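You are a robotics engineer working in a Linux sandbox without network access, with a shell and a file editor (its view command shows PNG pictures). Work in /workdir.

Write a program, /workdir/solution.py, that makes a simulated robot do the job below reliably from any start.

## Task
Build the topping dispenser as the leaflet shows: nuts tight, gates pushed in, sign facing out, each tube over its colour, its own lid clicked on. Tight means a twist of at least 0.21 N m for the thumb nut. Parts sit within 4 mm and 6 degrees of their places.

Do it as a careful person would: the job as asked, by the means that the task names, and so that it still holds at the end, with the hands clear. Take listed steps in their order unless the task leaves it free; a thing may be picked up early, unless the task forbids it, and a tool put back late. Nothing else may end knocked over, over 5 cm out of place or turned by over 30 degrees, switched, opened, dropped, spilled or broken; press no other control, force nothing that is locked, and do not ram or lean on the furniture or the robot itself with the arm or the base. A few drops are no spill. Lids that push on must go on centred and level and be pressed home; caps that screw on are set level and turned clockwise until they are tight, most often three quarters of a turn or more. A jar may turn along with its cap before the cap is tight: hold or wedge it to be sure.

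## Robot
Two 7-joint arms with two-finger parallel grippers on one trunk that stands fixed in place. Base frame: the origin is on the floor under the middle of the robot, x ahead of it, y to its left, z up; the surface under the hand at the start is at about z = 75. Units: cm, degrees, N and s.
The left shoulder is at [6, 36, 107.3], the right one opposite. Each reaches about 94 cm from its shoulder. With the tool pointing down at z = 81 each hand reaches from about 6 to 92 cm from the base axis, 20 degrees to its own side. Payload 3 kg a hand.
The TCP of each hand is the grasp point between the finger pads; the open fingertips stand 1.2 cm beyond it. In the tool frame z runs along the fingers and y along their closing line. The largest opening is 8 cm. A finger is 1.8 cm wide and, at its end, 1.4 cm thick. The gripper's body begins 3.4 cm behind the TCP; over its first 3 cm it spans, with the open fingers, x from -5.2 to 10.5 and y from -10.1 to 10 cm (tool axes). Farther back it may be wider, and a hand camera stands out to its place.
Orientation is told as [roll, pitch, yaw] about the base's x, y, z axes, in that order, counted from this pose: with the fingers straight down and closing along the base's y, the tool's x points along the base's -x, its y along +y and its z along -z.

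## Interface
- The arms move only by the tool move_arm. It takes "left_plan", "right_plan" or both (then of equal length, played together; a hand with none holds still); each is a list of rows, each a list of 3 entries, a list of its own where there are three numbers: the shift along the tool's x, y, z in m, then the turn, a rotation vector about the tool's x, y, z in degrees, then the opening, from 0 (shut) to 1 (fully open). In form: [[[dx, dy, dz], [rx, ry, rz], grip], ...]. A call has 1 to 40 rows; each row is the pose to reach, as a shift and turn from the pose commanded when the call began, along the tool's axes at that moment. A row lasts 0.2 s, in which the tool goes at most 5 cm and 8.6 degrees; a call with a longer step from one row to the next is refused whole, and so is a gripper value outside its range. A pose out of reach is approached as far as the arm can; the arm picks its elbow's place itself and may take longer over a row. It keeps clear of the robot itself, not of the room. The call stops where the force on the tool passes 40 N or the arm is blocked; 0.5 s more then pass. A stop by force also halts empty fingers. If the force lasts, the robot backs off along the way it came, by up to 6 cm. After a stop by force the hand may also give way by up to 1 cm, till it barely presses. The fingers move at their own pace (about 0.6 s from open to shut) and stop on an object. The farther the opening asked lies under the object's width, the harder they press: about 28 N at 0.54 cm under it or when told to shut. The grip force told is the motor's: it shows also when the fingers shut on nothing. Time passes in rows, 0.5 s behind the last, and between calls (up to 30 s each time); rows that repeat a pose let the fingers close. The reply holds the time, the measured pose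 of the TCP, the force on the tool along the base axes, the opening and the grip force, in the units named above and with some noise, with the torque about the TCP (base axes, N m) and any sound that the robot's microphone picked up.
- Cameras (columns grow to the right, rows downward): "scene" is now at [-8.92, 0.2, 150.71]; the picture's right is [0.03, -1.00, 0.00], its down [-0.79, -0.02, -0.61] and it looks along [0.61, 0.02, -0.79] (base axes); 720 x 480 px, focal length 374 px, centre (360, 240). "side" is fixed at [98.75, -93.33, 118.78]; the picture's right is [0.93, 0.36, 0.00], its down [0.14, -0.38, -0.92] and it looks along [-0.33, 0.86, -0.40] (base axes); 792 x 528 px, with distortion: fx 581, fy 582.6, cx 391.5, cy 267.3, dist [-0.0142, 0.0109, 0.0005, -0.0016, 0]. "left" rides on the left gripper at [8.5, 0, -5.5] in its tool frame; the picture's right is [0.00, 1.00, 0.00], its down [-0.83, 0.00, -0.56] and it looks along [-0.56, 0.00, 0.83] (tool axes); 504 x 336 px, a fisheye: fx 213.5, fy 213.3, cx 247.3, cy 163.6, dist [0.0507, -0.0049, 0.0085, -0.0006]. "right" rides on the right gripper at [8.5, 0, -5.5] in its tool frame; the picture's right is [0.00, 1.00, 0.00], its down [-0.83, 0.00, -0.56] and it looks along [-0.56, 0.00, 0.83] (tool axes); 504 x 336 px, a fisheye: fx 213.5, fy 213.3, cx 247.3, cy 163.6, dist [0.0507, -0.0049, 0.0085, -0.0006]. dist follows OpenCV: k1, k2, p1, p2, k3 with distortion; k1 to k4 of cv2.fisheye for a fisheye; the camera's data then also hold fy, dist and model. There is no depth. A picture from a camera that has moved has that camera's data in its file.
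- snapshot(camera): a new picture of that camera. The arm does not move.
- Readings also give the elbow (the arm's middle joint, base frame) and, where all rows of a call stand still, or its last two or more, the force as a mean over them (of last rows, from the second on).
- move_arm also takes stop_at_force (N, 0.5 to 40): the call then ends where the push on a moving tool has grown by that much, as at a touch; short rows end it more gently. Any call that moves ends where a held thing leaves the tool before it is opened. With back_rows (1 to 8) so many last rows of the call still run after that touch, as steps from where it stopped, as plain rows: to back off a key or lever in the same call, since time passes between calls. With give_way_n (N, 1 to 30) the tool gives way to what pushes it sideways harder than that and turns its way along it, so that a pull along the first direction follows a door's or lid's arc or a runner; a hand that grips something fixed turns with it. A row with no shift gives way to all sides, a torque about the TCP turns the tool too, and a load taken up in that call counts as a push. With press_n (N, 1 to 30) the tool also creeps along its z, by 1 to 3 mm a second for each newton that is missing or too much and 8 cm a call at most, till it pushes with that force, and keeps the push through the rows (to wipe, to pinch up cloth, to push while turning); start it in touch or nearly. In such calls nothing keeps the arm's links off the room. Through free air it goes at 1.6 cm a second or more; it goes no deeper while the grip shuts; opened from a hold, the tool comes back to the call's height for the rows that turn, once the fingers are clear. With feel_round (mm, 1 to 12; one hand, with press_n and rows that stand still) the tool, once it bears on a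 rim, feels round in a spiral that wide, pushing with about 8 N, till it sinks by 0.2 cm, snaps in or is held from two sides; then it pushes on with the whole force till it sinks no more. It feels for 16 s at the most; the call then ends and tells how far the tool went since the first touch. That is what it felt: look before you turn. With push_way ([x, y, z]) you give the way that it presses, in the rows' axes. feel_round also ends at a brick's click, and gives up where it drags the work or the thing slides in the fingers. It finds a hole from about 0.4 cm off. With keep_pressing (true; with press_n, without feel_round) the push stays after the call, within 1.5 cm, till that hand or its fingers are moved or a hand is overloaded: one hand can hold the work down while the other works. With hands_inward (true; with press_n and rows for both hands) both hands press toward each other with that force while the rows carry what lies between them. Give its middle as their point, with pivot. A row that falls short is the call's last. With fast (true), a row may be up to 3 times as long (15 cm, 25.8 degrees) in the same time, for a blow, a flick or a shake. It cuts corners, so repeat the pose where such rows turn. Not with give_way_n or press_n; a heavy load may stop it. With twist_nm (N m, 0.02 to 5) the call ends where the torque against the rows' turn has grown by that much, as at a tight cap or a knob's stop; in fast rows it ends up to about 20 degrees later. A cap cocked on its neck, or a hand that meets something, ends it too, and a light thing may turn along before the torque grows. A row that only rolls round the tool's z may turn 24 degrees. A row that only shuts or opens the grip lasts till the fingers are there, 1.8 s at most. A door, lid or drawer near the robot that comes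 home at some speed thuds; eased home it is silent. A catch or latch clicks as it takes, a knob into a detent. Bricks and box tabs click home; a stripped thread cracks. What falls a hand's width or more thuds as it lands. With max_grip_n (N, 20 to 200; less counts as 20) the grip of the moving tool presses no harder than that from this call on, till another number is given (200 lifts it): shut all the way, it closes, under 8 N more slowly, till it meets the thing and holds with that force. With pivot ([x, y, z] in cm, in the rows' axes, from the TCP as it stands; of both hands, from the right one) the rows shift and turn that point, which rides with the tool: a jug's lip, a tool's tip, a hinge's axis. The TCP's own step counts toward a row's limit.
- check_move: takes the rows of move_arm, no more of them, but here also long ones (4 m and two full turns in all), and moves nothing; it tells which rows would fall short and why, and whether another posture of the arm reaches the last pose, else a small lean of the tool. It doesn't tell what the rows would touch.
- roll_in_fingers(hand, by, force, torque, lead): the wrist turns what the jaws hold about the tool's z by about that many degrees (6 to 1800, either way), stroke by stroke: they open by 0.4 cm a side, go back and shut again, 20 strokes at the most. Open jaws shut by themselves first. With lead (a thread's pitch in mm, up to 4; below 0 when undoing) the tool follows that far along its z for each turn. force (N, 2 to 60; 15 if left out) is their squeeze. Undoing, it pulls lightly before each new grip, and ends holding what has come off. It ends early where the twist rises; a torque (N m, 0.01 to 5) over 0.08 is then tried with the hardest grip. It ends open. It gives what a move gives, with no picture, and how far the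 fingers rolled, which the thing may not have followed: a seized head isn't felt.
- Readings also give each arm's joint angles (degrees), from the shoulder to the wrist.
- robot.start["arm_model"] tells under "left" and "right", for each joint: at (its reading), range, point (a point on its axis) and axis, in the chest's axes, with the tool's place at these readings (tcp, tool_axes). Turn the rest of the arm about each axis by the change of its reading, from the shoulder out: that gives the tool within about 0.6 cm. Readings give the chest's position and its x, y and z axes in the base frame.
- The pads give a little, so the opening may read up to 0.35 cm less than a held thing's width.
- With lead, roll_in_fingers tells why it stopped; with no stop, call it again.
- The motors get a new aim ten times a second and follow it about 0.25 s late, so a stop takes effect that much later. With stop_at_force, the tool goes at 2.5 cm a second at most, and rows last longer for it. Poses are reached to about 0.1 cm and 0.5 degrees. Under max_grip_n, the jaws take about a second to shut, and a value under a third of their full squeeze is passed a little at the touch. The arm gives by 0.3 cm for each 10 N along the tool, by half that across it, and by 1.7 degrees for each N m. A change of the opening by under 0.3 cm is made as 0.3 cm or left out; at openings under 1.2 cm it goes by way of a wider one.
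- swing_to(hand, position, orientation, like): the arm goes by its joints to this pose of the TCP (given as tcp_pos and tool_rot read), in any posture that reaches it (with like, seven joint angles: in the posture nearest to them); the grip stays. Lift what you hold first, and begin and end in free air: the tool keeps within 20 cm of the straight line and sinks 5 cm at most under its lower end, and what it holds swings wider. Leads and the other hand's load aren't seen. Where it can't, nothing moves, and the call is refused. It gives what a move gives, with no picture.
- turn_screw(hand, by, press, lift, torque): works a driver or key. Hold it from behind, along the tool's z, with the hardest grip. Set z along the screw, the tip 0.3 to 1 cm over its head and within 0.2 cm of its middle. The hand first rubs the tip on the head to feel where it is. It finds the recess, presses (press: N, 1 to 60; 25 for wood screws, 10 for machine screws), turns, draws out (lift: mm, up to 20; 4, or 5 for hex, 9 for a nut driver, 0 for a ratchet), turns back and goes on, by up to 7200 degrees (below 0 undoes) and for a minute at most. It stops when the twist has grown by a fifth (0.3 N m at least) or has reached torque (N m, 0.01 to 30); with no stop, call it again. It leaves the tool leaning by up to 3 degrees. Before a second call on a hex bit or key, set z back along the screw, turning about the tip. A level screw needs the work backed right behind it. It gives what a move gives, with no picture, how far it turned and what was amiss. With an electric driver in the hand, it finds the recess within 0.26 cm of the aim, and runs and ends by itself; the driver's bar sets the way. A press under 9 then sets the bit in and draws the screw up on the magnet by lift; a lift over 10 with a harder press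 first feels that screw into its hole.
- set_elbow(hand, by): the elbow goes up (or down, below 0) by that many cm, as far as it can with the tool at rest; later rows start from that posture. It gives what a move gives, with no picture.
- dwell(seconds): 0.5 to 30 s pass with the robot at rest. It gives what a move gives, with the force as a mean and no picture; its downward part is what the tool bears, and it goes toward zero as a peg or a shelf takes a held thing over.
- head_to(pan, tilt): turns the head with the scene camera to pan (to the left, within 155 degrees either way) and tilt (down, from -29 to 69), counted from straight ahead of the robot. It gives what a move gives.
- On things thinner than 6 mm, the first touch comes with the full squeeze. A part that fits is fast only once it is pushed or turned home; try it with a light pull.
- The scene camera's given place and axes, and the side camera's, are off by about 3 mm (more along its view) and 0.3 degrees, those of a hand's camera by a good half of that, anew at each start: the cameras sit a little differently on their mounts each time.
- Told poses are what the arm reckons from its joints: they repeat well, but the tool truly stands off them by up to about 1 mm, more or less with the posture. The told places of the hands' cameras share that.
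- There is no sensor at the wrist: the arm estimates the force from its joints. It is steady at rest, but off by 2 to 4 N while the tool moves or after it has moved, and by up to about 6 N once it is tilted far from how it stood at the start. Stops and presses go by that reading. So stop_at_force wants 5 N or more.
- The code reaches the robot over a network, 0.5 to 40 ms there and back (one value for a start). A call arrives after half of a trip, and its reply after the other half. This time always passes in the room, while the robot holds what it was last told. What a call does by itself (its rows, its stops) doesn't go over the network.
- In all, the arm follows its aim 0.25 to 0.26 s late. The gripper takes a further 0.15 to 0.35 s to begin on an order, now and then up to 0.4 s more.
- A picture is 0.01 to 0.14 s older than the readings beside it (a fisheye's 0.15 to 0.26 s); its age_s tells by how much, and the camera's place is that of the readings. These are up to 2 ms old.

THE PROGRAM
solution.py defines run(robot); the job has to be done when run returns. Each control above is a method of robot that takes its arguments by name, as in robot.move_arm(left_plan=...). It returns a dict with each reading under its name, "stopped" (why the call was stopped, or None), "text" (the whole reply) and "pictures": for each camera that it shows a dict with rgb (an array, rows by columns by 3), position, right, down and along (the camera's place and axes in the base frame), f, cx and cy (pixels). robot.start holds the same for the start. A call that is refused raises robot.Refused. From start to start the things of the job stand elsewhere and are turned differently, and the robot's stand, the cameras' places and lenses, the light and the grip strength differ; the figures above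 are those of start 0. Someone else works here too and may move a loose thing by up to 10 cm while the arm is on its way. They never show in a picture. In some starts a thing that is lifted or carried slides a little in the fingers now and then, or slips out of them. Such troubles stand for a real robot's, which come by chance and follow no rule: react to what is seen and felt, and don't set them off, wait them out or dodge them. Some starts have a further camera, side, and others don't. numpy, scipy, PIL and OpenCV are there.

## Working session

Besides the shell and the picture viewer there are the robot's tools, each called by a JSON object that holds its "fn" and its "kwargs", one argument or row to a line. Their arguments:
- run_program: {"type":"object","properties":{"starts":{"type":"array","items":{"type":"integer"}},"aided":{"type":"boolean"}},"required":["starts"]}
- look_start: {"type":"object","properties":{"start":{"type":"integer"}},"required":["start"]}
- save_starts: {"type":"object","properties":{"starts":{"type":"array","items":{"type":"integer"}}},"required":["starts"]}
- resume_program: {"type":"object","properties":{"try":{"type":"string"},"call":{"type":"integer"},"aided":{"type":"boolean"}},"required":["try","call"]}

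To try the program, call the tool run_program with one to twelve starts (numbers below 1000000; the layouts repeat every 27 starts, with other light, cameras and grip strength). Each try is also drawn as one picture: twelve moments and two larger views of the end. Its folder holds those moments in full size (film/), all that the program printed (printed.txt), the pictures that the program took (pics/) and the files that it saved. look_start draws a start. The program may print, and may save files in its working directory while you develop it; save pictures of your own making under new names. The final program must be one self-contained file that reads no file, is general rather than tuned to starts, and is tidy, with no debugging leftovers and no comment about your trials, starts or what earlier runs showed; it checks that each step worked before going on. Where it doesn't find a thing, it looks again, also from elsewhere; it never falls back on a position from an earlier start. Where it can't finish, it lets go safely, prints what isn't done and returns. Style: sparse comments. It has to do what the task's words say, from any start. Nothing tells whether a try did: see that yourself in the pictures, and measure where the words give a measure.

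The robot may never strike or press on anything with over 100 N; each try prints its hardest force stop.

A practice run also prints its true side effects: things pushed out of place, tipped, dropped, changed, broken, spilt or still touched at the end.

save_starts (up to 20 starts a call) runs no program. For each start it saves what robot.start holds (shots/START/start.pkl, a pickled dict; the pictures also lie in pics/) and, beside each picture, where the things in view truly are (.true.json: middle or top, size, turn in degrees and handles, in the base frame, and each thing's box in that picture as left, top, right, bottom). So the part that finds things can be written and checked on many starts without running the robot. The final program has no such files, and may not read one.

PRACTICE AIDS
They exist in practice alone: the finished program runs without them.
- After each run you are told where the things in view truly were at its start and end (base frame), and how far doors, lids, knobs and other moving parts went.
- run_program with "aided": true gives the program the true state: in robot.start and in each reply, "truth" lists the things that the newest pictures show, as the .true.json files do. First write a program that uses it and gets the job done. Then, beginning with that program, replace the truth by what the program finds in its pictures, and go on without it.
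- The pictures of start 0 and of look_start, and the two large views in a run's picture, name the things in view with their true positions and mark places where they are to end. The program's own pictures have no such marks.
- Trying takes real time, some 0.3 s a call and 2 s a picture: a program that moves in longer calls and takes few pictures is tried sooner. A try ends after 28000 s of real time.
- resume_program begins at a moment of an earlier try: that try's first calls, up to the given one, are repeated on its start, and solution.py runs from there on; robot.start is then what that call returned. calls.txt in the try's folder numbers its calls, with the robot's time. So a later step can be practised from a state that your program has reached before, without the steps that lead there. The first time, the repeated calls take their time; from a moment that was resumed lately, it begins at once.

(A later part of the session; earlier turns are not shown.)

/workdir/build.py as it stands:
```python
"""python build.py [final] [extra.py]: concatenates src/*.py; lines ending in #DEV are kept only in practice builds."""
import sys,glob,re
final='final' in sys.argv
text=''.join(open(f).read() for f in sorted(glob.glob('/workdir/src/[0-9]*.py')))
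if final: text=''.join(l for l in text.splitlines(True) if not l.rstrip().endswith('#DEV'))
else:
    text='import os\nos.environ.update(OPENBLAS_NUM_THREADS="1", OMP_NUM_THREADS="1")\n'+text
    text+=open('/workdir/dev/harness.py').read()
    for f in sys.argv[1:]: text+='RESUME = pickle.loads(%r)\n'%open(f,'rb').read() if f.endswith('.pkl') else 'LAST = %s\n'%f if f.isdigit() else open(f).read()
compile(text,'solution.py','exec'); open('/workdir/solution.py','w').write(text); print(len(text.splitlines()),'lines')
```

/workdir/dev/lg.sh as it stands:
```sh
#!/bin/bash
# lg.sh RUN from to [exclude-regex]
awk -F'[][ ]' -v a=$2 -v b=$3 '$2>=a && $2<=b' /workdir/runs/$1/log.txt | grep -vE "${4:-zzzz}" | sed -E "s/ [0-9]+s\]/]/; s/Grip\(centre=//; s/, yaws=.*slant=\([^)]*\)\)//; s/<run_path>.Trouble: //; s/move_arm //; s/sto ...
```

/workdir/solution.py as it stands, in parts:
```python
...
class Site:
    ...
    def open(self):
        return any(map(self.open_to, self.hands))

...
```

```bash
cd /workdir && W=150 dev/lg.sh 050_start184 590 660 'settle|carry|stop: 25|elbow' | head -70; echo; W=150 dev/lg.sh 050_start188 400 470 'settle|carry|stop: 25|elbow' | head -70
```

```text
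[592] brace left (14.21 0.70 13.88|-0.0 t135.0) [-0.04 -0.71 -0.71]
[595] {stop: 6} left [53.47, 17.8, 88.9] F [-1.1, 0.6, 1.2] gap 1.50 stopped in row 6 (left hand): the force on the tool changed by as much as was ask
[596] {press_n: 29, keep_pressing: True, push_way: [0.39, 0.0, 0.92]} left [53.49, 17.79, 88.89] F [-9.8, 9.0, 27.4] gap 1.50 
[596] braced [-0. 0.02 0.01 -0.1 0.08 0.08] [-9.8 9. 27.4]
[598] hold [-0.12 0.01] 0.51 SLID [ 0.24 -0.01 0.2 -0. 6.18 0. ] 0.62 SLID [-0.32 0.03 0.1 -0.01 -1.39 -0.28] 0.56 SLID [-0.25 0.01 0.83 -0.09 -2.11 -
[600] hold [-0.06 0. ] 0.56 gap 2.80
[600] refit valve body (52.70 3.57 83.40|86.7 t0.0) [ 0.06 -0.2 0. 0. 0. 0.12] 0.60
[601] {max_grip_n: 200, stop: 12} right [62.61, 3.03, 88.05] F [-0.2, 0.2, 0.5] gap 2.80 
[603] {stop: 25} right [61.82, 3.05, 88.11] F [3.6, 0.1, 0.6] gap 2.80 
[603] shove 4.96 [ 0.03 -0.05 0.1 0.32] [3.6 0.1 0.6] [-9.5 8.9 27.3]
[604] {stop: 25} right [61.47, 3.02, 88.03] F [3.1, 1.7, 1.0] gap 2.80 
[604] shove 4.71 [-0.04 0.03 -0.01 -0.18] [3.1 1.7 1. ] [-9.8 9.2 27.8]
[605] {stop: 25} right [61.42, 3.09, 88.09] F [5.2, 1.0, 2.1] gap 2.80 
[605] shove 4.46 [ 0.02 -0.17 0.05 -0.18] [5.2 1. 2.1] [-9.9 9.3 27.9]
[606] {stop: 25} right [61.18, 3.03, 88.18] F [8.5, 2.4, 3.0] gap 2.80 
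[606] shove 4.21 [-0.03 -0.18 0.14 -0.18] [8.5 2.4 3. ] [-10. 9. 28.]
[607] {stop: 25} right [60.95, 3.0, 88.19] F [13.9, 1.6, 4.3] gap 2.80 
[607] shove 3.96 [-0.06 -0.2 0.15 -0.18] [13.9 1.6 4.3] [-12.2 10.7 30.3]
[608] {stop: 25} right [60.91, 3.01, 88.21] F [21.4, 1.2, 5.3] gap 2.80 
[608] shove 3.67 [-0.05 -0.46 0.17 -0.18] [21.4 1.2 5.3] [-10.4 8.8 28.4]
[609] {stop: 25} right [59.75, 3.05, 87.89] F [16.6, -2.6, 4.8] gap 2.80 
[609] shove 3.20 [-0.17 0.26 -0.11 0.52] [16.6 -2.6 4.8] [-10.2 4.6 29.9]
[610] {stop: 25} right [59.63, 2.95, 87.99] F [17.4, -4.7, 3.7] gap 2.80 
[610] shove 2.74 [-0.23 -0.11 -0.06 -0.28] [17.4 -4.7 3.7] [-10.7 4.6 30. ]
[611] {stop: 25} right [59.51, 3.04, 88.23] F [25.9, -7.4, 5.3] gap 2.80 
[611] shove 2.28 [-0.13 -0.46 0.16 -0.68] [25.9 -7.4 5.3] [-11.1 4.7 30.1]
[612] {stop: 25} right [58.89, 2.99, 88.33] F [29.2, -12.5, 11.0] gap 2.80 
[612] shove 1.82 [-0.2 -0.29 0.28 -0.28] [ 29.2 -12.5 11. ] [-9.6 1.5 28.8]
[615] TROUBLE the stand has given way
[619] hold [-0.14 0.01] 0.34 SLID [ 0.36 -0. -0.1 -0. 8.32 0. ] 0.29 SLID [-0.45 -0.01 0.14 0.82 -0.51 -0.22] 0.45 SLID [-0.43 0. 0.55 0.16 -9.66 -0.0
[620] {stop: 6} right [69.37, -1.64, 77.37] F [-0.1, 0.9, 0.3] gap 2.84 
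[621] {stop: 6} right [69.37, -1.74, 76.96] F [-0.6, 0.8, 1.6] gap 2.84 
[625] swing_to {hand: right, position: [46.0, -37.0, 112.0], orientation: [0, 0, 0], like: [-1.4, -28.08, 0.0, 139.02, 0.0, 69.05, -1.4]} right [45.96
[632] refit stand (53.12 2.93 75.00|79.9 t0.0) [-0.17 -0.62 0. 0. 0. -6.42] 0.32
[635] swing_to {hand: left, position: [46.0, 50.0, 112.0], orientation: [0, 0, 0], like: [-19.32, -23.68, 0.0, 135.35, -0.0, 68.33, -19.32]} left [45.
[641] refit brown lid (45.01 -17.16 75.00|-0.0 t0.0) [0.05 0.12 0. 0. 0. 0. ] 0.43
[641] refit slide gate (69.03 1.86 75.00|4.7 t0.0) [-0.36 -0.39 0. 0. 0. 4.74] 0.64
[641] searched stand [53.29 3.62 81.95] [((53.29 3.55 75.00|86.4 t0.0), 1.0), ((51.60 3.37 75.00|80.0 t0.0), 0.44)]
[641] searched stand [51.55 3.2 81.95] [((51.54 3.13 75.00|80.0 t0.0), 0.46), ((51.60 3.37 75.00|80.0 t0.0), 0.44)]
[641] searched stand [50.84 -0.85 81.95] [((50.83 -0.92 75.00|79.8 t0.0), 0.26), ((51.60 3.38 75.00|80.0 t0.0), 0.44)]
[641] refit bridge (50.94 3.61 84.40|80.0 t0.0) [-0.03 -0.06 0. 0. 0. -0.28] 0.40
[641] take slide gate (69.03 1.86 75.00|4.7 t0.0) right (0, -3.4, 2.0), width=2.8 lean 0 2.45
[645] refit slide gate (69.14 1.75 75.00|4.7 t0.0) [ 0.11 -0.1 0. 0. 0. -0.02] 0.68
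[646] {stop: 14} right [69.46, -1.66, 80.98] F [-0.7, 1.8, 1.2] gap 8.00 
[647] refit slide gate (69.14 1.77 75.00|4.6 t0.0) [-0. 0.02 0. 0. 0. -0.11] 0.65
[649] {stop: 14} right [69.38, -1.6, 79.36] F [-0.9, 2.0, 0.5] gap 4.40 
[650] {stop: 6} right [69.47, -1.62, 77.02] F [-0.4, 0.6, 1.8] gap 4.40 
[654] gripped 2.80 20.1 [-0.1 1.9 -0.3] [ 0.03 -0.06 0.03 0.1 0.01 -0.41]
[658] brace left (14.21 0.70 13.88|-0.0 t135.0) [-0.12 -0.7 -0.71]

[403] {stop: 6} left [63.25, 5.1, 90.3] F [2.5, 0.5, 2.1] gap 1.50 stopped in row 9 (left hand): the force on the tool changed by as much as was asked
[404] {press_n: 29, keep_pressing: True, push_way: [0.39, -0.0, 0.92]} left [63.3, 5.05, 90.28] F [-4.3, 8.7, 27.3] gap 1.55 
[404] braced [ 0.08 -0.04 -0.1 -0.1 -0.14 0.13] [-4.3 8.7 27.3]
[406] hold [0.02 0.01] 0.60 gap 2.81
[408] hold [0. 0.] 0.62 gap 2.81
[409] {max_grip_n: 200, stop: 12} right [72.08, -10.7, 88.0] F [-0.4, 2.1, 0.9] gap 2.81 
[412] {stop: 25} right [71.24, -10.69, 88.1] F [1.0, 0.1, 0.1] gap 2.81 
[412] shove 4.96 [0.01 0.01 0.02 0.2 ] [1. 0.1 0.1] [-4.5 8.6 27.3]
[413] {stop: 25} right [71.04, -10.69, 88.04] F [2.5, 1.9, 1.4] gap 2.81 
[413] shove 4.71 [ 0.04 -0.05 -0.05 0.1 ] [2.5 1.9 1.4] [-4.2 8.5 27.6]
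[414] {stop: 25} right [70.82, -10.65, 88.15] F [4.5, 4.9, 1.0] gap 2.81 
[414] shove 4.46 [ 0.04 -0.1 0.03 -0.5 ] [4.5 4.9 1. ] [-4.8 8.2 27.9]
[415] {stop: 25} right [70.61, -10.64, 88.21] F [7.7, 5.5, 0.8] gap 2.81 
[415] shove 4.21 [ 0.06 -0.12 0.12 -0. ] [7.7 5.5 0.8] [-4.6 8.5 27.6]
[416] {stop: 25} right [70.2, -10.64, 88.19] F [10.0, 5.4, 2.9] gap 2.81 
[416] shove 3.96 [ 0.06 0.04 0.1 -0. ] [10. 5.4 2.9] [-4.6 8.3 27.9]
[417] {stop: 25} right [70.01, -10.61, 88.17] F [9.9, 5.4, 5.2] gap 2.81 
[417] shove 3.67 [ 0.07 -0.06 0.08 0.1 ] [9.9 5.4 5.2] [-4.9 8.4 27.9]
[418] {stop: 25} right [69.54, -10.58, 88.15] F [11.3, 8.8, 3.8] gap 2.81 
[418] shove 3.20 [ 0.09 -0.06 0.06 -0. ] [11.3 8.8 3.8] [-4.7 8.2 28.1]
[419] {stop: 25} right [69.02, -10.58, 88.11] F [11.8, 9.1, 3.4] gap 2.81 
[419] shove 2.74 [ 0.07 -0. 0.01 -0.1 ] [11.8 9.1 3.4] [-4.6 8.1 27.6]
[420] {stop: 25} right [68.55, -10.61, 88.11] F [11.3, 12.9, 4.3] gap 2.81 
[420] shove 2.28 [ 0.04 0. 0.01 -0.1 ] [11.3 12.9 4.3] [-4.7 8. 27.8]
[422] TROUBLE the stand has given way
[427] hold [-0.05 -0.06] 0.32 SLID [ 0.08 0. -0.25 0. 3.78 -0. ] 0.49 SLID [ 0.16 0. -0.31 0.21 4.44 0.31] 0.52 SLID [-0.07 0. -0.22 0.32 5.22 0.25] 0
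[428] {stop: 6} right [79.93, -16.51, 77.31] F [1.2, 1.3, 2.1] gap 2.81 
[429] {stop: 6} right [79.93, -16.58, 76.97] F [0.9, 1.7, 2.4] gap 2.81 
[436] swing_to {hand: right, position: [46.0, -45.9, 112.0], orientation: [0, 0, 0], like: [-13.9, -25.81, 0.0, 137.19, 0.0, 68.62, -13.9]} right [46.
[444] refit stand (63.66 -2.67 75.00|88.2 t0.0) [0.01 0.07 0. 0. 0. 0.14] 0.57
[444] refit bridge (62.95 -2.65 84.40|88.2 t0.0) [ 0.05 0.12 0. 0. 0. -0.15] 0.61
[444] take slide gate (78.39 -13.92 75.00|30.0 t0.0) right (0, -3.4, 2.0), width=2.8 lean 0 3.68
[446] refit slide gate (78.43 -13.93 75.00|29.9 t0.0) [ 0.04 -0.02 0. 0. 0. -0.08] 0.66
[447] {stop: 14} right [80.15, -16.86, 80.97] F [-0.3, 0.6, 0.2] gap 8.00 
[448] refit slide gate (78.38 -13.81 75.00|30.1 t0.0) [-0.04 0.12 0. 0. 0. 0.13] 0.63
[450] {stop: 14} right [80.11, -16.74, 79.45] F [-0.1, 1.0, 0.7] gap 4.40 
[451] {stop: 6} right [80.06, -16.7, 77.02] F [1.1, 0.4, 1.1] gap 4.40 
[454] gripped 2.81 18.3 [-0.2 1.3 0.3] [-0.04 -0.03 -0.01 -0.17 -0.1 0.25]
[458] brace left (7.81 0.70 15.38|-0.0 t135.0) [-0.02 -0.71 -0.71]
[462] {stop: 6} left [63.2, 5.23, 90.3] F [2.1, -0.1, 0.5] gap 1.50 stopped in row 8 (left hand): the force on the tool changed by as much as was aske
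[463] {press_n: 29, keep_pressing: True, push_way: [0.39, 0.0, 0.92]} left [63.2, 5.22, 90.28] F [-10.0, 11.8, 26.4] gap 1.48 
[463] braced [-0.01 0.06 -0.1 0.2 -0.01 0.15] [-10. 11.8 26.4]
[465] hold [-0.05 -0.01] 0.59 SLID [-0.03 -0. -0.07 -0. -0.76 -0. ] 0.60 SLID [ 0.08 -0.01 -0.13 0.27 -0.66 -0.05] 0.55 SLID [ 0.03 -0. 0.74 -0.14 -2.
[467] hold [ 0.01 -0.01] 0.75 gap 2.81
[467] refit valve body (62.66 -10.28 83.40|88.1 t0.0) [-0.06 -0.03 0. 0. 0. -0.08] 0.56
[468] {max_grip_n: 200, stop: 12} right [72.5, -10.54, 88.06] F [0.2, 0.9, 0.6] gap 2.81 
```

```bash
cd /workdir && python - <<'EOF'
import cv2
im=cv2.imread('runs/050_start184/film.png'); print(im.shape)
EOF
```

```text
(1000, 1280, 3)
```

View /workdir/runs/050_start184/film.png

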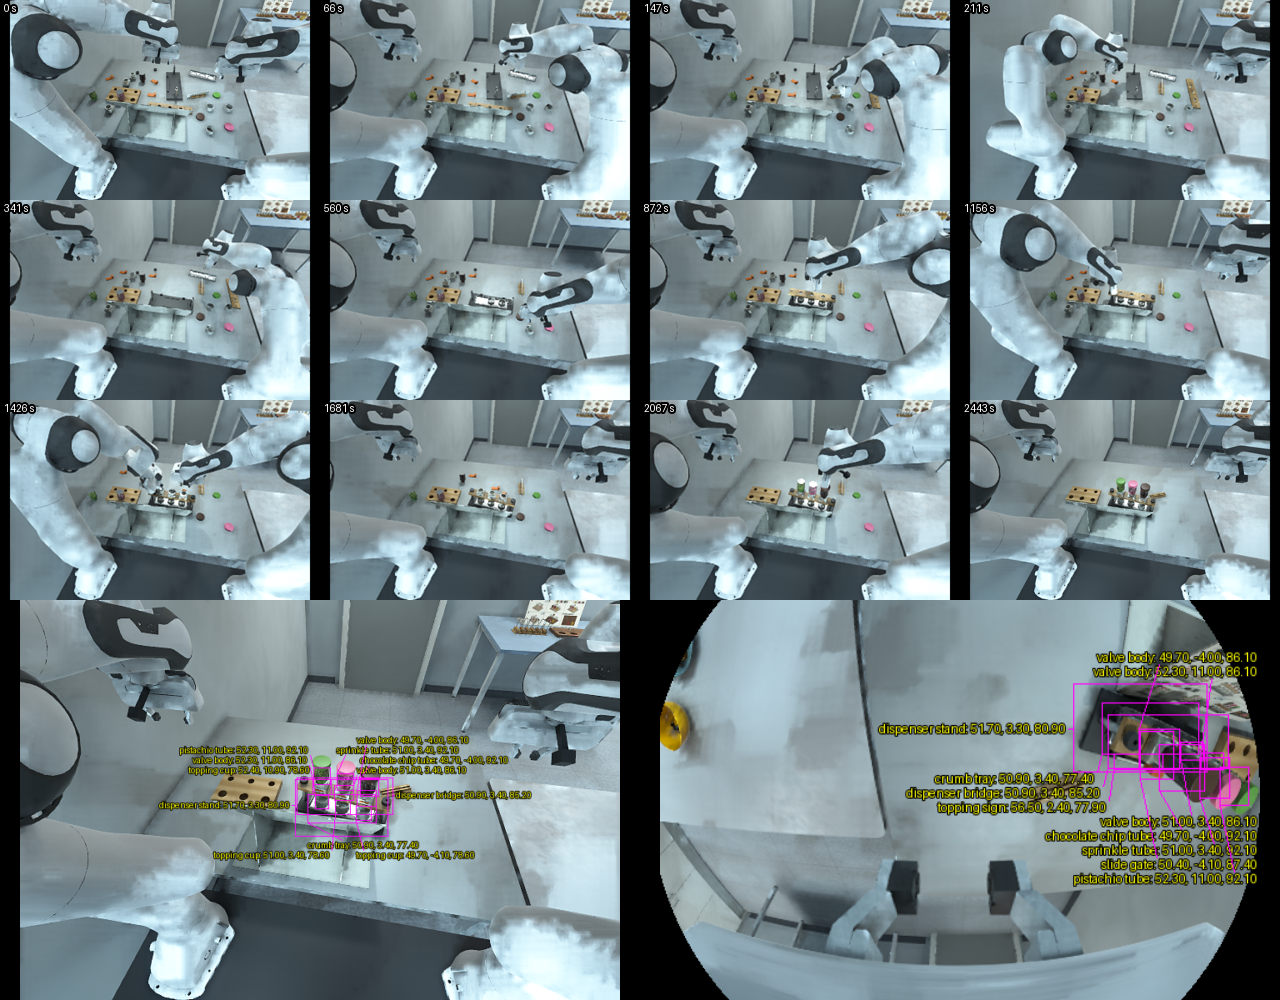

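```bash
cd /workdir && diff -r src /tmp/src_050 && python build.py final && grep -c 'DEV\|log(\|pickle\|traceback\|skip(' solution.py; grep -n 'log(' solution.py; python - <<'EOF'
import ast,builtins,importlib.util,dis,types
spec=importlib.util.spec_from_file_location('s','/workdir/solution.py'); m=importlib.util.module_from_spec(spec)
import sys; sys.modules['s']=m; spec.loader.exec_module(m)
def walk(c):
    for i in dis.get_instructions(c):
        if i.opname=='LOAD_GLOBAL' and not hasattr(m,i.argval) and not hasattr(builtins,i.argval): print('undefined',i.argval,c.co_name)
    for k in c.co_consts:
        if isinstance(k,types.CodeType): walk(k)
walk(compile(open('/workdir/solution.py').read(),'s','exec')); print('globals ok')
EOF
cp solution.py /tmp/final_051.py
```

```text
3181 lines
1
718:        return np.log((rgb + 12) / (self.grey + 12))
globals ok
```

{"fn": "run_program", "kwargs": {
  "starts": [194,195,196,197,198,199,200,201,202,203,204,205]
}}

```text
start 194: the program ran to its end; ended at 2730 s after 1119 calls; force stops 1, the hardest at 40 N; side effects: none; picture: runs/051_start194/film.png
truly, at the start (base frame, cm): dispenser stand middle [84.1, -10.3, 80.9], turned -9.0 degrees; crumb tray middle [77.3, -33.6, 75.8], turned -61.0 degrees; dispenser bridge middle [49.3, 3.8, 75.8], turned 87.0 degrees; topping sign middle [61.6, -29.2, 76.9], turned 110.0 degrees; topping cup middle [34.2, -35.7, 76.6], turned 26.0 degrees; valve body middle [70.9, 9.4, 77.7], turned -178.0 degrees; slide gate middle [63.1, 15.9, 76.3], turned -81.0 degrees; chocolate chip tube middle [72.6, 29.6, 79.6], turned 26.0 degrees; topping cup middle [55.8, -43.9, 76.6], turned 150.0 degrees; valve body middle [71.2, 41.8, 77.7], turned 8.0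 degrees; slide gate middle [80.7, 32.4, 76.3], turned -6.0 degrees; sprinkle tube middle [50.0, 26.2, 80.3], turned 90.0 degrees; topping cup middle [61.9, 6.7, 76.6], turned -176.0 degrees; valve body middle [40.8, 34.5, 77.7], turned -163.0 degrees; slide gate middle [46.3, 51.6, 76.3], turned 82.0 degrees; pistachio tube middle [62.3, 55.0, 77.5], turned 167.0 degrees
truly, at the end (base frame, cm): dispenser stand middle [61.3, 4.7, 80.9], turned 83.0 degrees; crumb tray middle [60.7, 4.7, 77.4], turned 83.0 degrees; dispenser bridge middle [60.7, 4.8, 85.2], turned 83.0 degrees; topping sign middle [66.2, 4.2, 77.9], turned 83.0 degrees; topping cup middle [61.7, 12.2, 78.6], turned -26.0 degrees; valve body middle [59.9, -2.8, 86.1], turned 84.0 degrees; slide gate middle [61.4, 4.7, 87.4], turned 84.0 degrees; chocolate chip tube middle [60.0, -2.8, 92.1], turned -6.0 degrees; topping cup middle [59.9, -2.8, 78.6], turned -140.0 degrees; valve body middle [60.7, 4.8, 86.1], turned 84.0 degrees; slide gate middle [62.3, 12.2, 87.4], turned 84.0 degrees; sprinkle tube middle [60.8, 4.8, 92.1], turned 46.0 degrees; topping cup middle [60.6, 4.7, 78.6], turned 163.0 degrees; valve body middle [61.6, 12.3, 86.1], turned -95.0 degrees; slide gate middle [60.6, -2.9, 87.4], turned 84.0 degrees; pistachio tube middle [61.6, 12.2, 92.1], turned 7.0 degrees

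start 195: the program ran to its end; ended at 2209 s after 895 calls; force stops 0; side effects: none; picture: runs/051_start195/film.png
truly, at the start (base frame, cm): dispenser stand middle [67.0, 7.9, 80.9], turned 92.0 degrees; crumb tray middle [70.8, -25.0, 75.8], turned 90.0 degrees; dispenser bridge middle [49.9, 1.9, 75.8], turned 80.0 degrees; topping sign middle [62.4, -25.7, 76.9], turned 95.0 degrees; topping cup middle [39.6, -21.6, 76.6], turned 85.0 degrees; valve body middle [68.3, 35.3, 77.7], turned -171.0 degrees; slide gate middle [39.9, 42.2, 76.3], turned 134.0 degrees; chocolate chip tube middle [57.3, 54.4, 79.6], turned 79.0 degrees; topping cup middle [54.5, -26.3, 76.6], turned 148.0 degrees; valve body middle [67.8, 48.8, 77.7], turned -82.0 degrees; slide gate middle [76.7, 43.1, 76.3], turned 97.0 degrees; sprinkle tube middle [48.9, 29.8, 80.3], turned 88.0 degrees; topping cup middle [79.8, -7.6, 76.6], turned -154.0 degrees; valve body middle [46.4, 55.1, 77.7], turned 67.0 degrees; slide gate middle [82.2, 50.8, 76.3], turned -99.0 degrees; pistachio tube middle [73.4, 56.8, 79.6], turned -131.0 degrees
truly, at the end (base frame, cm): dispenser stand middle [63.4, 6.6, 80.9], turned 79.0 degrees; crumb tray middle [62.8, 6.7, 77.4], turned 79.0 degrees; dispenser bridge middle [62.8, 6.7, 85.2], turned 79.0 degrees; topping sign middle [68.3, 5.7, 77.9], turned 79.0 degrees; topping cup middle [64.3, 14.2, 78.6], turned -1.0 degrees; valve body middle [61.5, -0.8, 86.1], turned 79.0 degrees; slide gate middle [63.5, 6.7, 87.4], turned 79.0 degrees; chocolate chip tube middle [61.5, -0.8, 92.1], turned 23.0 degrees; topping cup middle [61.5, -0.7, 78.6], turned -175.0 degrees; valve body middle [62.8, 6.8, 86.1], turned -101.0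 degrees; slide gate middle [62.1, -0.9, 87.4], turned 79.0 degrees; sprinkle tube middle [62.9, 6.8, 92.1], turned 31.0 degrees; topping cup middle [62.7, 6.7, 78.6], turned -149.0 degrees; valve body middle [64.2, 14.2, 86.1], turned 78.0 degrees; slide gate middle [64.9, 14.0, 87.4], turned 79.0 degrees; pistachio tube middle [64.2, 14.2, 92.1], turned 98.0 degrees

start 196: the program ran to its end; ended at 2736 s after 1115 calls; force stops 0; side effects: none; picture: runs/051_start196/film.png
truly, at the start (base frame, cm): dispenser stand middle [63.2, -21.1, 80.9], turned -88.0 degrees; crumb tray middle [45.5, 2.2, 75.8], turned -118.0 degrees; dispenser bridge middle [75.3, -22.7, 75.8], turned -90.0 degrees; topping sign middle [64.5, 8.5, 76.9], turned -85.0 degrees; topping cup middle [53.0, 20.5, 76.6], turned -110.0 degrees; valve body middle [65.5, -46.0, 78.3], turned -89.0 degrees; slide gate middle [51.8, -75.4, 76.3], turned -88.0 degrees; chocolate chip tube middle [87.8, -58.8, 79.6], turned -13.0 degrees; topping cup middle [74.8, 0.9, 76.6], turned 148.0 degrees; valve body middle [55.6, -48.2, 77.7], turned -25.0 degrees; slide gate middle [51.2, -29.2, 76.3], turned -111.0 degrees; sprinkle tube middle [44.5, -47.9, 79.6], turned 83.0 degrees; topping cup middle [50.1, -16.0, 76.6], turned 103.0 degrees; valve body middle [86.9, -70.6, 77.7], turned 108.0 degrees; slide gate middle [47.1, -59.1, 76.3], turned -142.0 degrees; pistachio tube middle [68.6, -75.4, 79.6], turned -40.0 degrees
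truly, at the end (base frame, cm): dispenser stand middle [44.5, 5.6, 80.9], turned 110.0 degrees; crumb tray middle [43.8, 5.4, 77.4], turned -70.0 degrees; dispenser bridge middle [43.9, 5.4, 85.2], turned -70.0 degrees; topping sign middle [49.1, 7.4, 77.9], turned 110.0 degrees; topping cup middle [43.8, 5.4, 78.6], turned -104.0 degrees; valve body middle [43.9, 5.3, 86.1], turned 111.0 degrees; slide gate middle [44.5, 5.5, 87.4], turned 111.0 degrees; chocolate chip tube middle [46.7, -1.7, 92.1], turned 90.0 degrees; topping cup middle [41.2, 12.5, 78.6], turned 139.0 degrees; valve body middle [46.6, -1.7, 86.1], turned -69.0 degrees; slide gate middle [47.2, -1.5, 87.4], turned 111.0 degrees; sprinkle tube middle [43.8, 5.3, 92.1], turned 179.0 degrees; topping cup middle [46.4, -1.8, 78.6], turned 138.0 degrees; valve body middle [41.3, 12.5, 86.1], turned -68.0 degrees; slide gate middle [41.9, 12.8, 87.4], turned 112.0 degrees; pistachio tube middle [41.2, 12.4, 92.1], turned 95.0 degrees

start 197: the program ran to its end; ended at 2246 s after 927 calls; force stops 0; side effects: none; picture: runs/051_start197/film.png
truly, at the start (base frame, cm): dispenser stand middle [63.2, 6.8, 80.9], turned 91.0 degrees; crumb tray middle [86.3, -23.5, 75.8], turned -89.0 degrees; dispenser bridge middle [49.7, 7.7, 75.8], turned 87.0 degrees; topping sign middle [59.6, -21.3, 76.9], turned 62.0 degrees; topping cup middle [46.6, -40.7, 76.6], turned 25.0 degrees; valve body middle [33.5, 47.0, 77.7], turned 122.0 degrees; slide gate middle [86.5, 3.3, 76.3], turned -117.0 degrees; chocolate chip tube middle [72.1, 41.7, 79.6], turned -63.0 degrees; topping cup middle [76.8, -2.0, 76.6], turned -151.0 degrees; valve body middle [82.9, 54.5, 77.7], turned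 -89.0 degrees; slide gate middle [81.0, 19.1, 76.3], turned 103.0 degrees; sprinkle tube middle [53.6, 33.3, 80.3], turned 89.0 degrees; topping cup middle [33.8, -13.4, 76.6], turned 115.0 degrees; valve body middle [44.8, 42.5, 77.7], turned 157.0 degrees; slide gate middle [86.6, 34.5, 76.3], turned 148.0 degrees; pistachio tube middle [70.0, 52.1, 79.6], turned 166.0 degrees
truly, at the end (base frame, cm): dispenser stand middle [61.9, 6.4, 80.9], turned 90.0 degrees; crumb tray middle [61.2, 6.3, 77.4], turned -90.0 degrees; dispenser bridge middle [61.2, 6.4, 85.2], turned 90.0 degrees; topping sign middle [66.8, 6.4, 77.9], turned 90.0 degrees; topping cup middle [61.1, -1.4, 78.6], turned 70.0 degrees; valve body middle [61.1, 14.0, 86.1], turned 90.0 degrees; slide gate middle [61.9, 6.5, 87.4], turned 90.0 degrees; chocolate chip tube middle [61.2, -1.1, 92.1], turned -71.0 degrees; topping cup middle [61.3, 6.4, 78.6], turned -151.0 degrees; valve body middle [61.2, -1.1, 86.1], turned 90.0 degrees; slide gate middle [61.9, -1.1, 87.4], turned 90.0 degrees; sprinkle tube middle [61.2, 6.5, 92.1], turned 25.0 degrees; topping cup middle [61.3, 13.8, 78.6], turned 53.0 degrees; valve body middle [61.2, 6.5, 86.1], turned 90.0 degrees; slide gate middle [61.8, 14.0, 87.4], turned 90.0 degrees; pistachio tube middle [61.1, 14.0, 92.1], turned 44.0 degrees

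start 198: the program ran to its end; ended at 2403 s after 1038 calls; force stops 0; side effects: none; picture: runs/051_start198/film.png
truly, at the start (base frame, cm): dispenser stand middle [57.2, -19.0, 80.9], turned -91.0 degrees; crumb tray middle [45.4, 5.3, 75.8], turned 165.0 degrees; dispenser bridge middle [70.9, -24.1, 75.8], turned -93.0 degrees; topping sign middle [65.4, 6.9, 76.9], turned -89.0 degrees; topping cup middle [69.7, 22.7, 76.6], turned -87.0 degrees; valve body middle [40.7, -55.5, 77.7], turned -177.0 degrees; slide gate middle [54.7, -52.9, 76.3], turned -80.0 degrees; chocolate chip tube middle [52.3, -75.6, 79.6], turned -169.0 degrees; topping cup middle [75.7, 30.1, 76.6], turned 176.0 degrees; valve body middle [62.4, -76.7, 77.7], turned 157.0 degrees; slide gate middle [39.4, -33.7, 76.3], turned -113.0 degrees; sprinkle tube middle [75.0, -46.2, 80.3], turned -90.0 degrees; topping cup middle [43.0, -17.5, 76.6], turned -82.0 degrees; valve body middle [52.7, -41.5, 77.7], turned 96.0 degrees; slide gate middle [47.8, -62.9, 76.3], turned 153.0 degrees; pistachio tube middle [73.5, -72.5, 79.6], turned -97.0 degrees
truly, at the end (base frame, cm): dispenser stand middle [44.3, 15.0, 80.9], turned 101.0 degrees; crumb tray middle [43.7, 14.9, 77.4], turned -79.0 degrees; dispenser bridge middle [43.6, 14.9, 85.2], turned -80.0 degrees; topping sign middle [49.1, 16.0, 77.9], turned 101.0 degrees; topping cup middle [45.1, 7.5, 78.6], turned -16.0 degrees; valve body middle [43.7, 14.9, 86.1], turned -79.0 degrees; slide gate middle [42.8, 22.5, 87.4], turned 101.0 degrees; chocolate chip tube middle [45.0, 7.4, 92.1], turned -18.0 degrees; topping cup middle [43.7, 14.8, 78.6], turned 157.0 degrees; valve body middle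 [42.1, 22.4, 86.1], turned -79.0 degrees; slide gate middle [44.3, 15.0, 87.4], turned 101.0 degrees; sprinkle tube middle [43.6, 14.8, 92.1], turned 27.0 degrees; topping cup middle [42.3, 22.4, 78.6], turned -147.0 degrees; valve body middle [44.9, 7.4, 86.1], turned -78.0 degrees; slide gate middle [45.6, 7.6, 87.4], turned 102.0 degrees; pistachio tube middle [42.1, 22.3, 92.1], turned -8.0 degrees

start 199: the program ran to its end; ended at 13585 s after 3966 calls; force stops 0; side effects: none; picture: runs/051_start199/film.png
truly, at the start (base frame, cm): dispenser stand middle [63.2, 7.4, 80.9], turned 80.0 degrees; crumb tray middle [82.8, -14.1, 75.8], turned -119.0 degrees; dispenser bridge middle [50.0, 8.4, 75.8], turned 90.0 degrees; topping sign middle [65.3, -22.8, 76.9], turned 98.0 degrees; topping cup middle [59.7, -37.4, 76.6], turned -138.0 degrees; valve body middle [72.6, 47.6, 77.7], turned -49.0 degrees; slide gate middle [80.0, 28.8, 76.3], turned -125.0 degrees; chocolate chip tube middle [49.7, 60.7, 79.6], turned 16.0 degrees; topping cup middle [55.2, -18.7, 76.6], turned 55.0 degrees; valve body middle [57.8, 57.2, 77.7], turned 177.0 degrees; slide gate middle [37.8, 46.6, 76.3], turned -149.0 degrees; sprinkle tube middle [50.0, 31.2, 80.3], turned 90.0 degrees; topping cup middle [52.5, -27.6, 76.6], turned 173.0 degrees; valve body middle [65.1, 48.1, 77.7], turned -3.0 degrees; slide gate middle [82.9, 15.4, 76.3], turned 87.0 degrees; pistachio tube middle [69.7, 33.9, 79.6], turned -69.0 degrees
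truly, at the end (base frame, cm): dispenser stand middle [63.2, 7.4, 80.9], turned 80.0 degrees; crumb tray middle [62.6, 7.5, 77.4], turned -100.0 degrees; dispenser bridge middle [62.5, 7.5, 85.2], turned 80.0 degrees; topping sign middle [65.3, -22.8, 76.9], turned 98.0 degrees; topping cup middle [61.2, 0.0, 78.6], turned -88.0 degrees; valve body middle [62.5, 7.5, 86.1], turned -100.0 degrees; slide gate middle [64.4, 14.8, 87.4], turned 79.0 degrees; chocolate chip tube middle [61.1, 0.1, 92.1], turned -115.0 degrees; topping cup middle [62.5, 7.5, 78.6], turned 59.0 degrees; valve body middle [63.8, 14.9, 86.1], turned 79.0 degrees; slide gate middle [61.8, -0.1, 87.4], turned 80.0 degrees; sprinkle tube middle [62.4, 7.6, 92.1], turned 51.0 degrees; topping cup middle [63.9, 15.0, 78.6], turned 103.0 degrees; valve body middle [61.1, 0.1, 86.1], turned -100.0 degrees; slide gate middle [63.1, 7.4, 87.4], turned 80.0 degrees; pistachio tube middle [63.8, 14.9, 92.1], turned -154.0 degrees
Stopped, because the brown lid can't be found. Not done: brown lid, pink lid, green lid, sign, putting the sign's holder back.

start 200: the program ran to its end; ended at 2541 s after 1067 calls; force stops 0; side effects: none; picture: runs/051_start200/film.png
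truly, at the start (base frame, cm): dispenser stand middle [66.9, 4.6, 80.9], turned 88.0 degrees; crumb tray middle [88.7, -33.6, 75.8], turned -77.0 degrees; dispenser bridge middle [55.0, 3.4, 75.8], turned 90.0 degrees; topping sign middle [68.0, -28.4, 76.9], turned 117.0 degrees; topping cup middle [41.6, -19.3, 76.6], turned 3.0 degrees; valve body middle [79.2, 3.2, 77.7], turned -28.0 degrees; slide gate middle [87.6, 25.7, 76.3], turned 73.0 degrees; chocolate chip tube middle [57.0, 42.5, 80.3], turned 86.0 degrees; topping cup middle [56.2, -37.1, 76.6], turned -31.0 degrees; valve body middle [83.4, 37.9, 77.7], turned -18.0 degrees; slide gate middle [80.8, 51.2, 76.3], turned 153.0 degrees; sprinkle tube middle [56.0, 26.1, 80.3], turned 86.0 degrees; topping cup middle [65.1, -16.3, 76.6], turned 90.0 degrees; valve body middle [72.8, 56.1, 77.7], turned 142.0 degrees; slide gate middle [49.0, 47.7, 76.3], turned -174.0 degrees; pistachio tube middle [42.2, 38.2, 79.6], turned 130.0 degrees
truly, at the end (base frame, cm): dispenser stand middle [63.2, 4.5, 80.9], turned 90.0 degrees; crumb tray middle [62.5, 4.5, 77.4], turned 90.0 degrees; dispenser bridge middle [62.6, 4.5, 85.2], turned 90.0 degrees; topping sign middle [68.1, 4.5, 77.9], turned 90.0 degrees; topping cup middle [62.6, 12.0, 78.6], turned 4.0 degrees; valve body middle [62.5, 4.5, 86.1], turned -90.0 degrees; slide gate middle [63.3, 12.0, 87.4], turned 90.0 degrees; chocolate chip tube middle [62.6, -3.1, 92.1], turned 143.0 degrees; topping cup middle [62.6, -3.2, 78.6], turned 29.0 degrees; valve body middle [62.5, -3.1, 86.1], turned -90.0 degrees; slide gate middle [63.2, 4.5, 87.4], turned 91.0 degrees; sprinkle tube middle [62.4, 4.5, 92.1], turned 72.0 degrees; topping cup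 middle [62.6, 4.6, 78.6], turned 45.0 degrees; valve body middle [62.6, 12.0, 86.1], turned 90.0 degrees; slide gate middle [63.2, -3.1, 87.4], turned 90.0 degrees; pistachio tube middle [62.6, 12.0, 92.1], turned -118.0 degrees

start 201: the program ran to its end; ended at 2655 s after 1083 calls; force stops 0; side effects: none; picture: runs/051_start201/film.png
truly, at the start (base frame, cm): dispenser stand middle [65.2, 8.4, 80.9], turned 90.0 degrees; crumb tray middle [79.7, -28.6, 75.8], turned -117.0 degrees; dispenser bridge middle [53.2, 10.0, 75.8], turned 89.0 degrees; topping sign middle [55.9, -20.8, 76.9], turned 85.0 degrees; topping cup middle [77.3, -10.1, 76.6], turned 22.0 degrees; valve body middle [50.5, 56.3, 77.4], turned 12.0 degrees; slide gate middle [78.9, 24.0, 76.3], turned 32.0 degrees; chocolate chip tube middle [77.9, 60.4, 79.6], turned -55.0 degrees; topping cup middle [45.9, -27.7, 76.6], turned -70.0 degrees; valve body middle [31.6, 51.0, 77.7], turned -108.0 degrees; slide gate middle [79.3, 48.8, 76.3], turned -89.0 degrees; sprinkle tube middle [36.8, 41.0, 79.6], turned 115.0 degrees; topping cup middle [30.8, -17.5, 76.6], turned 22.0 degrees; valve body middle [76.5, 10.7, 77.7], turned 20.0 degrees; slide gate middle [66.5, 46.5, 76.3], turned 168.0 degrees; pistachio tube middle [50.0, 39.4, 80.3], turned 90.0 degrees
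truly, at the end (base frame, cm): dispenser stand middle [62.8, 8.2, 80.9], turned 81.0 degrees; crumb tray middle [62.2, 8.3, 77.4], turned -99.0 degrees; dispenser bridge middle [62.2, 8.2, 85.2], turned -99.0 degrees; topping sign middle [67.7, 7.4, 77.9], turned 81.0 degrees; topping cup middle [61.0, 0.9, 78.6], turned 59.0 degrees; valve body middle [63.3, 15.8, 86.1], turned 81.0 degrees; slide gate middle [64.0, 15.6, 87.4], turned 82.0 degrees; chocolate chip tube middle [61.0, 0.8, 92.1], turned 175.0 degrees; topping cup middle [62.1, 8.3, 78.6], turned -63.0 degrees; valve body middle [62.1, 8.2, 86.1], turned -99.0 degrees; slide gate middle [62.8, 8.1, 87.4], turned 81.0 degrees; sprinkle tube middle [62.1, 8.3, 92.1], turned 127.0 degrees; topping cup middle [63.4, 16.0, 78.6], turned -167.0 degrees; valve body middle [61.0, 0.7, 86.1], turned 80.0 degrees; slide gate middle [61.7, 0.6, 87.4], turned 80.0 degrees; pistachio tube middle [63.3, 15.7, 92.1], turned 22.0 degrees

start 202: the program ran to its end; ended at 2254 s after 947 calls; force stops 0; side effects: none; picture: runs/051_start202/film.png
truly, at the start (base frame, cm): dispenser stand middle [73.8, 18.2, 80.9], turned -178.0 degrees; crumb tray middle [70.4, -24.4, 75.8], turned 97.0 degrees; dispenser bridge middle [61.3, 3.3, 75.8], turned -179.0 degrees; topping sign middle [60.1, -23.1, 76.9], turned 87.0 degrees; topping cup middle [51.8, -39.8, 76.6], turned 66.0 degrees; valve body middle [67.2, 42.3, 77.7], turned 8.0 degrees; slide gate middle [48.6, 23.7, 76.3], turned -68.0 degrees; chocolate chip tube middle [63.6, 29.9, 79.6], turned 81.0 degrees; topping cup middle [44.8, -20.5, 76.6], turned 30.0 degrees; valve body middle [78.7, 59.1, 77.7], turned 21.0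 degrees; slide gate middle [48.6, 59.9, 76.3], turned 48.0 degrees; sprinkle tube middle [50.0, 31.2, 80.3], turned 90.0 degrees; topping cup middle [82.2, -9.3, 76.6], turned -13.0 degrees; valve body middle [37.7, 48.3, 77.7], turned -28.0 degrees; slide gate middle [70.1, 49.6, 76.3], turned 99.0 degrees; pistachio tube middle [80.4, 44.7, 79.6], turned 176.0 degrees
truly, at the end (base frame, cm): dispenser stand middle [56.2, 5.9, 80.9], turned 64.0 degrees; crumb tray middle [55.5, 6.2, 77.4], turned 64.0 degrees; dispenser bridge middle [55.6, 6.3, 85.2], turned -116.0 degrees; topping sign middle [60.7, 3.7, 77.9], turned 64.0 degrees; topping cup middle [52.3, -0.6, 78.6], turned 85.0 degrees; valve body middle [52.3, -0.6, 86.1], turned -115.0 degrees; slide gate middle [52.9, -0.9, 87.4], turned 65.0 degrees; chocolate chip tube middle [52.3, -0.6, 92.1], turned 47.0 degrees; topping cup middle [55.6, 6.2, 78.6], turned 49.0 degrees; valve body middle [58.9, 13.1, 86.1], turned -115.0 degrees; slide gate middle [56.3, 6.0, 87.4], turned 65.0 degrees; sprinkle tube middle [55.6, 6.2, 92.1], turned 5.0 degrees; topping cup middle [58.9, 12.9, 78.6], turned 81.0 degrees; valve body middle [55.6, 6.3, 86.1], turned 65.0 degrees; slide gate middle [59.6, 12.8, 87.4], turned 65.0 degrees; pistachio tube middle [58.9, 13.1, 92.1], turned -145.0 degrees

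start 203: the program ran to its end; ended at 2305 s after 976 calls; force stops 0; side effects: none; picture: runs/051_start203/film.png
truly, at the start (base frame, cm): dispenser stand middle [83.5, 9.8, 80.9], turned 155.0 degrees; crumb tray middle [79.4, -20.2, 75.8], turned 163.0 degrees; dispenser bridge middle [48.8, 8.5, 75.8], turned 87.0 degrees; topping sign middle [60.5, -23.7, 76.9], turned 84.0 degrees; topping cup middle [47.6, -32.5, 76.6], turned 96.0 degrees; valve body middle [76.9, 38.6, 77.7], turned 126.0 degrees; slide gate middle [71.3, 54.9, 76.3], turned 89.0 degrees; chocolate chip tube middle [50.8, 48.1, 80.3], turned 93.0 degrees; topping cup middle [51.0, -43.5, 76.6], turned 96.0 degrees; valve body middle [39.2, 51.3, 77.7], turned -84.0 degrees; slide gate middle [61.6, 57.3, 76.3], turned -124.0 degrees; sprinkle tube middle [87.0, 36.2, 79.6], turned -12.0 degrees; topping cup middle [48.0, -12.4, 76.6], turned -21.0 degrees; valve body middle [58.7, 48.5, 78.3], turned 93.0 degrees; slide gate middle [82.3, 46.2, 76.3], turned 112.0 degrees; pistachio tube middle [51.2, 39.9, 80.3], turned 93.0 degrees
truly, at the end (base frame, cm): dispenser stand middle [62.2, 3.6, 80.9], turned 88.0 degrees; crumb tray middle [61.4, 3.6, 77.4], turned -92.0 degrees; dispenser bridge middle [61.4, 3.6, 85.2], turned 87.0 degrees; topping sign middle [67.1, 3.3, 77.9], turned 88.0 degrees; topping cup middle [61.8, 11.2, 78.6], turned 34.0 degrees; valve body middle [61.1, -3.9, 86.1], turned 87.0 degrees; slide gate middle [62.1, 3.6, 87.4], turned 87.0 degrees; chocolate chip tube middle [61.1, -3.9, 92.1], turned 5.0 degrees; topping cup middle [61.5, 3.7, 78.6], turned 138.0 degrees; valve body middle [61.8, 11.2, 86.1], turned 87.0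 degrees; slide gate middle [61.8, -3.9, 87.4], turned 87.0 degrees; sprinkle tube middle [61.4, 3.7, 92.1], turned -47.0 degrees; topping cup middle [61.1, -3.9, 78.6], turned 8.0 degrees; valve body middle [61.4, 3.7, 86.1], turned -93.0 degrees; slide gate middle [62.5, 11.1, 87.4], turned 87.0 degrees; pistachio tube middle [61.8, 11.2, 92.1], turned 32.0 degrees

start 204: the program ran to its end; ended at 2392 s after 973 calls; force stops 0; side effects: none; picture: runs/051_start204/film.png
truly, at the start (base frame, cm): dispenser stand middle [80.8, -4.6, 80.9], turned 43.0 degrees; crumb tray middle [79.0, -38.2, 75.8], turned -86.0 degrees; dispenser bridge middle [51.6, -10.5, 75.8], turned 90.0 degrees; topping sign middle [64.1, -32.6, 76.9], turned 63.0 degrees; topping cup middle [55.0, -36.8, 76.6], turned 4.0 degrees; valve body middle [82.3, 17.7, 77.7], turned 115.0 degrees; slide gate middle [68.1, 15.8, 76.3], turned -88.0 degrees; chocolate chip tube middle [60.4, 48.9, 79.6], turned -18.0 degrees; topping cup middle [49.6, -46.3, 76.6], turned 61.0 degrees; valve body middle [80.9, 43.7, 77.7], turned -138.0 degrees; slide gate middle [37.2, 31.2, 76.3], turned 122.0 degrees; sprinkle tube middle [65.4, 25.1, 79.6], turned -120.0 degrees; topping cup middle [60.9, -4.0, 76.6], turned -3.0 degrees; valve body middle [58.0, 37.6, 78.3], turned 90.0 degrees; slide gate middle [36.6, 41.5, 76.3], turned -9.0 degrees; pistachio tube middle [79.3, 33.1, 79.6], turned -70.0 degrees
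truly, at the end (base frame, cm): dispenser stand middle [60.8, -3.6, 80.9], turned 82.0 degrees; crumb tray middle [60.1, -3.5, 77.4], turned -98.0 degrees; dispenser bridge middle [60.0, -3.6, 85.2], turned 81.0 degrees; topping sign middle [65.6, -4.3, 77.9], turned 82.0 degrees; topping cup middle [59.1, -10.9, 78.6], turned 56.0 degrees; valve body middle [60.1, -3.5, 86.1], turned 81.0 degrees; slide gate middle [61.8, 3.9, 87.4], turned 81.0 degrees; chocolate chip tube middle [58.9, -11.1, 92.1], turned -147.0 degrees; topping cup middle [61.2, 4.1, 78.6], turned 22.0 degrees; valve body middle [58.9, -11.1, 86.1], turned 81.0 degrees; slide gate middle [60.8, -3.6, 87.4], turned 81.0 degrees; sprinkle tube middle [60.0, -3.6, 92.1], turned -174.0 degrees; topping cup middle [60.2, -3.5, 78.6], turned -11.0 degrees; valve body middle [61.2, 4.0, 86.1], turned -98.0 degrees; slide gate middle [59.6, -11.2, 87.4], turned 81.0 degrees; pistachio tube middle [61.2, 4.0, 92.1], turned -129.0 degrees

start 205: the program ran to its end; ended at 2254 s after 911 calls; force stops 1, the hardest at 40 N; side effects: none; picture: runs/051_start205/film.png
truly, at the start (base frame, cm): dispenser stand middle [61.3, 6.9, 80.9], turned 87.0 degrees; crumb tray middle [83.0, -14.0, 75.8], turned -7.0 degrees; dispenser bridge middle [50.0, 8.4, 75.8], turned 90.0 degrees; topping sign middle [61.2, -21.7, 76.9], turned 91.0 degrees; topping cup middle [78.9, -29.7, 76.6], turned -176.0 degrees; valve body middle [40.5, 42.0, 77.7], turned -135.0 degrees; slide gate middle [68.3, 38.7, 76.3], turned 126.0 degrees; chocolate chip tube middle [70.7, 30.5, 79.6], turned 90.0 degrees; topping cup middle [30.7, -17.1, 76.6], turned -118.0 degrees; valve body middle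 [91.5, 29.5, 77.7], turned -136.0 degrees; slide gate middle [91.1, 43.4, 76.3], turned -149.0 degrees; sprinkle tube middle [51.4, 30.4, 80.3], turned 93.0 degrees; topping cup middle [44.1, -25.9, 76.6], turned 153.0 degrees; valve body middle [55.9, 55.3, 77.7], turned 174.0 degrees; slide gate middle [79.7, 51.4, 76.3], turned -28.0 degrees; pistachio tube middle [89.4, 20.7, 79.6], turned 56.0 degrees
truly, at the end (base frame, cm): dispenser stand middle [61.2, 7.0, 80.9], turned 87.0 degrees; crumb tray middle [60.5, 7.1, 77.4], turned 87.0 degrees; dispenser bridge middle [60.4, 7.1, 85.2], turned 87.0 degrees; topping sign middle [66.1, 6.7, 77.9], turned 87.0 degrees; topping cup middle [60.1, -0.5, 78.6], turned -119.0 degrees; valve body middle [60.0, -0.6, 86.1], turned -93.0 degrees; slide gate middle [60.7, -0.6, 87.4], turned 87.0 degrees; chocolate chip tube middle [60.0, -0.6, 92.1], turned 56.0 degrees; topping cup middle [61.1, 14.7, 78.6], turned 0.0 degrees; valve body middle [60.9, 14.7, 86.1], turned -93.0 degrees; slide gate middle [61.6, 14.6, 87.4], turned 87.0 degrees; sprinkle tube middle [60.4, 7.1, 92.1], turned 36.0 degrees; topping cup middle [60.6, 7.2, 78.6], turned 164.0 degrees; valve body middle [60.4, 7.1, 86.1], turned 88.0 degrees; slide gate middle [61.1, 7.1, 87.4], turned 88.0 degrees; pistachio tube middle [61.0, 14.6, 92.1], turned 39.0 degrees
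```

```bash
cd /workdir && ls runs/051_start199 && ls runs/051_start199/pics | wc -l && ls runs/051_start199/pics | sed -n '1,6p;$p' && head -c 1200 runs/051_start199/calls.txt; echo; for d in runs/051_*; do echo "$d snap=$(grep -c 'snap[^s]' $d/calls.txt) torque=$(grep -c 'torque asked' $d/calls.txt) printed=$(wc -c < $d/printed.txt) pics=$(ls $d/pics | wc -l)"; done
```

```text
calls.txt
film
film.png
pics
printed.txt
solution.py
3302
000_left.json
000_left.png
000_right.json
000_right.png
000_scene.json
000_scene.png
998_left.png
1 1.2 s move_arm
2 3.7 s move_arm
3 4.1 s snapshot
4 4.5 s snapshot
5 7.0 s move_arm
6 7.4 s snapshot
7 7.8 s snapshot
8 10.2 s move_arm
9 10.6 s snapshot
10 11.0 s snapshot
11 13.5 s move_arm
12 13.9 s snapshot
13 14.3 s snapshot
14 17.1 s move_arm
15 17.5 s snapshot
16 17.9 s snapshot
17 20.4 s move_arm
18 20.8 s snapshot
19 21.2 s snapshot
20 39.0 s move_arm
21 41.7 s move_arm
22 42.1 s snapshot
23 45.5 s move_arm
24 45.9 s snapshot
25 51.2 s move_arm
26 51.6 s snapshot
27 55.1 s move_arm
28 56.6 s swing_to
29 60.3 s move_arm
30 60.7 s snapshot
31 64.0 s move_arm
32 64.5 s snapshot
33 69.7 s move_arm
34 70.1 s snapshot
35 92.4 s move_arm
36 92.8 s snapshot
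37 96.9 s move_arm
38 97.3 s snapshot
39 99.2 s move_arm
40 100.5 s move_arm
41 101.8 s move_arm
42 102.6 s move_arm
43 104.1 s move_arm
44 105.4 s move_arm
45 111.7 s move_arm
46 112.8 s set_elbow
47 113.5 s move_arm
48 113.9 s snapshot
49 115.5 s move_arm
50 115.9 s snapshot
51 118.1 s move_arm
52 118.9 s move_arm
53 119.9 s move_arm
54 122.0 s move_arm
55 123.8 s move_arm
56 125.3 s move_arm
57 125.7 s snapshot
58 137.9 s move_arm
59 139.8 s move_arm
60 140.2 s snapshot
61 143.7 s move_arm
62 144.1 s snapshot
63 145.7 s mov
runs/051_start194 snap=0 torque=0 printed=0 pics=452
runs/051_start195 snap=0 torque=0 printed=0 pics=370
runs/051_start196 snap=0 torque=0 printed=0 pics=440
runs/051_start197 snap=0 torque=0 printed=0 pics=380
runs/051_start198 snap=0 torque=0 printed=0 pics=390
runs/051_start199 snap=0 torque=0 printed=127 pics=3302
runs/051_start200 snap=0 torque=0 printed=0 pics=456
runs/051_start201 snap=0 torque=0 printed=0 pics=450
runs/051_start202 snap=0 torque=0 printed=0 pics=378
runs/051_start203 snap=0 torque=0 printed=0 pics=388
runs/051_start204 snap=0 torque=0 printed=0 pics=400
runs/051_start205 snap=0 torque=0 printed=0 pics=366
```

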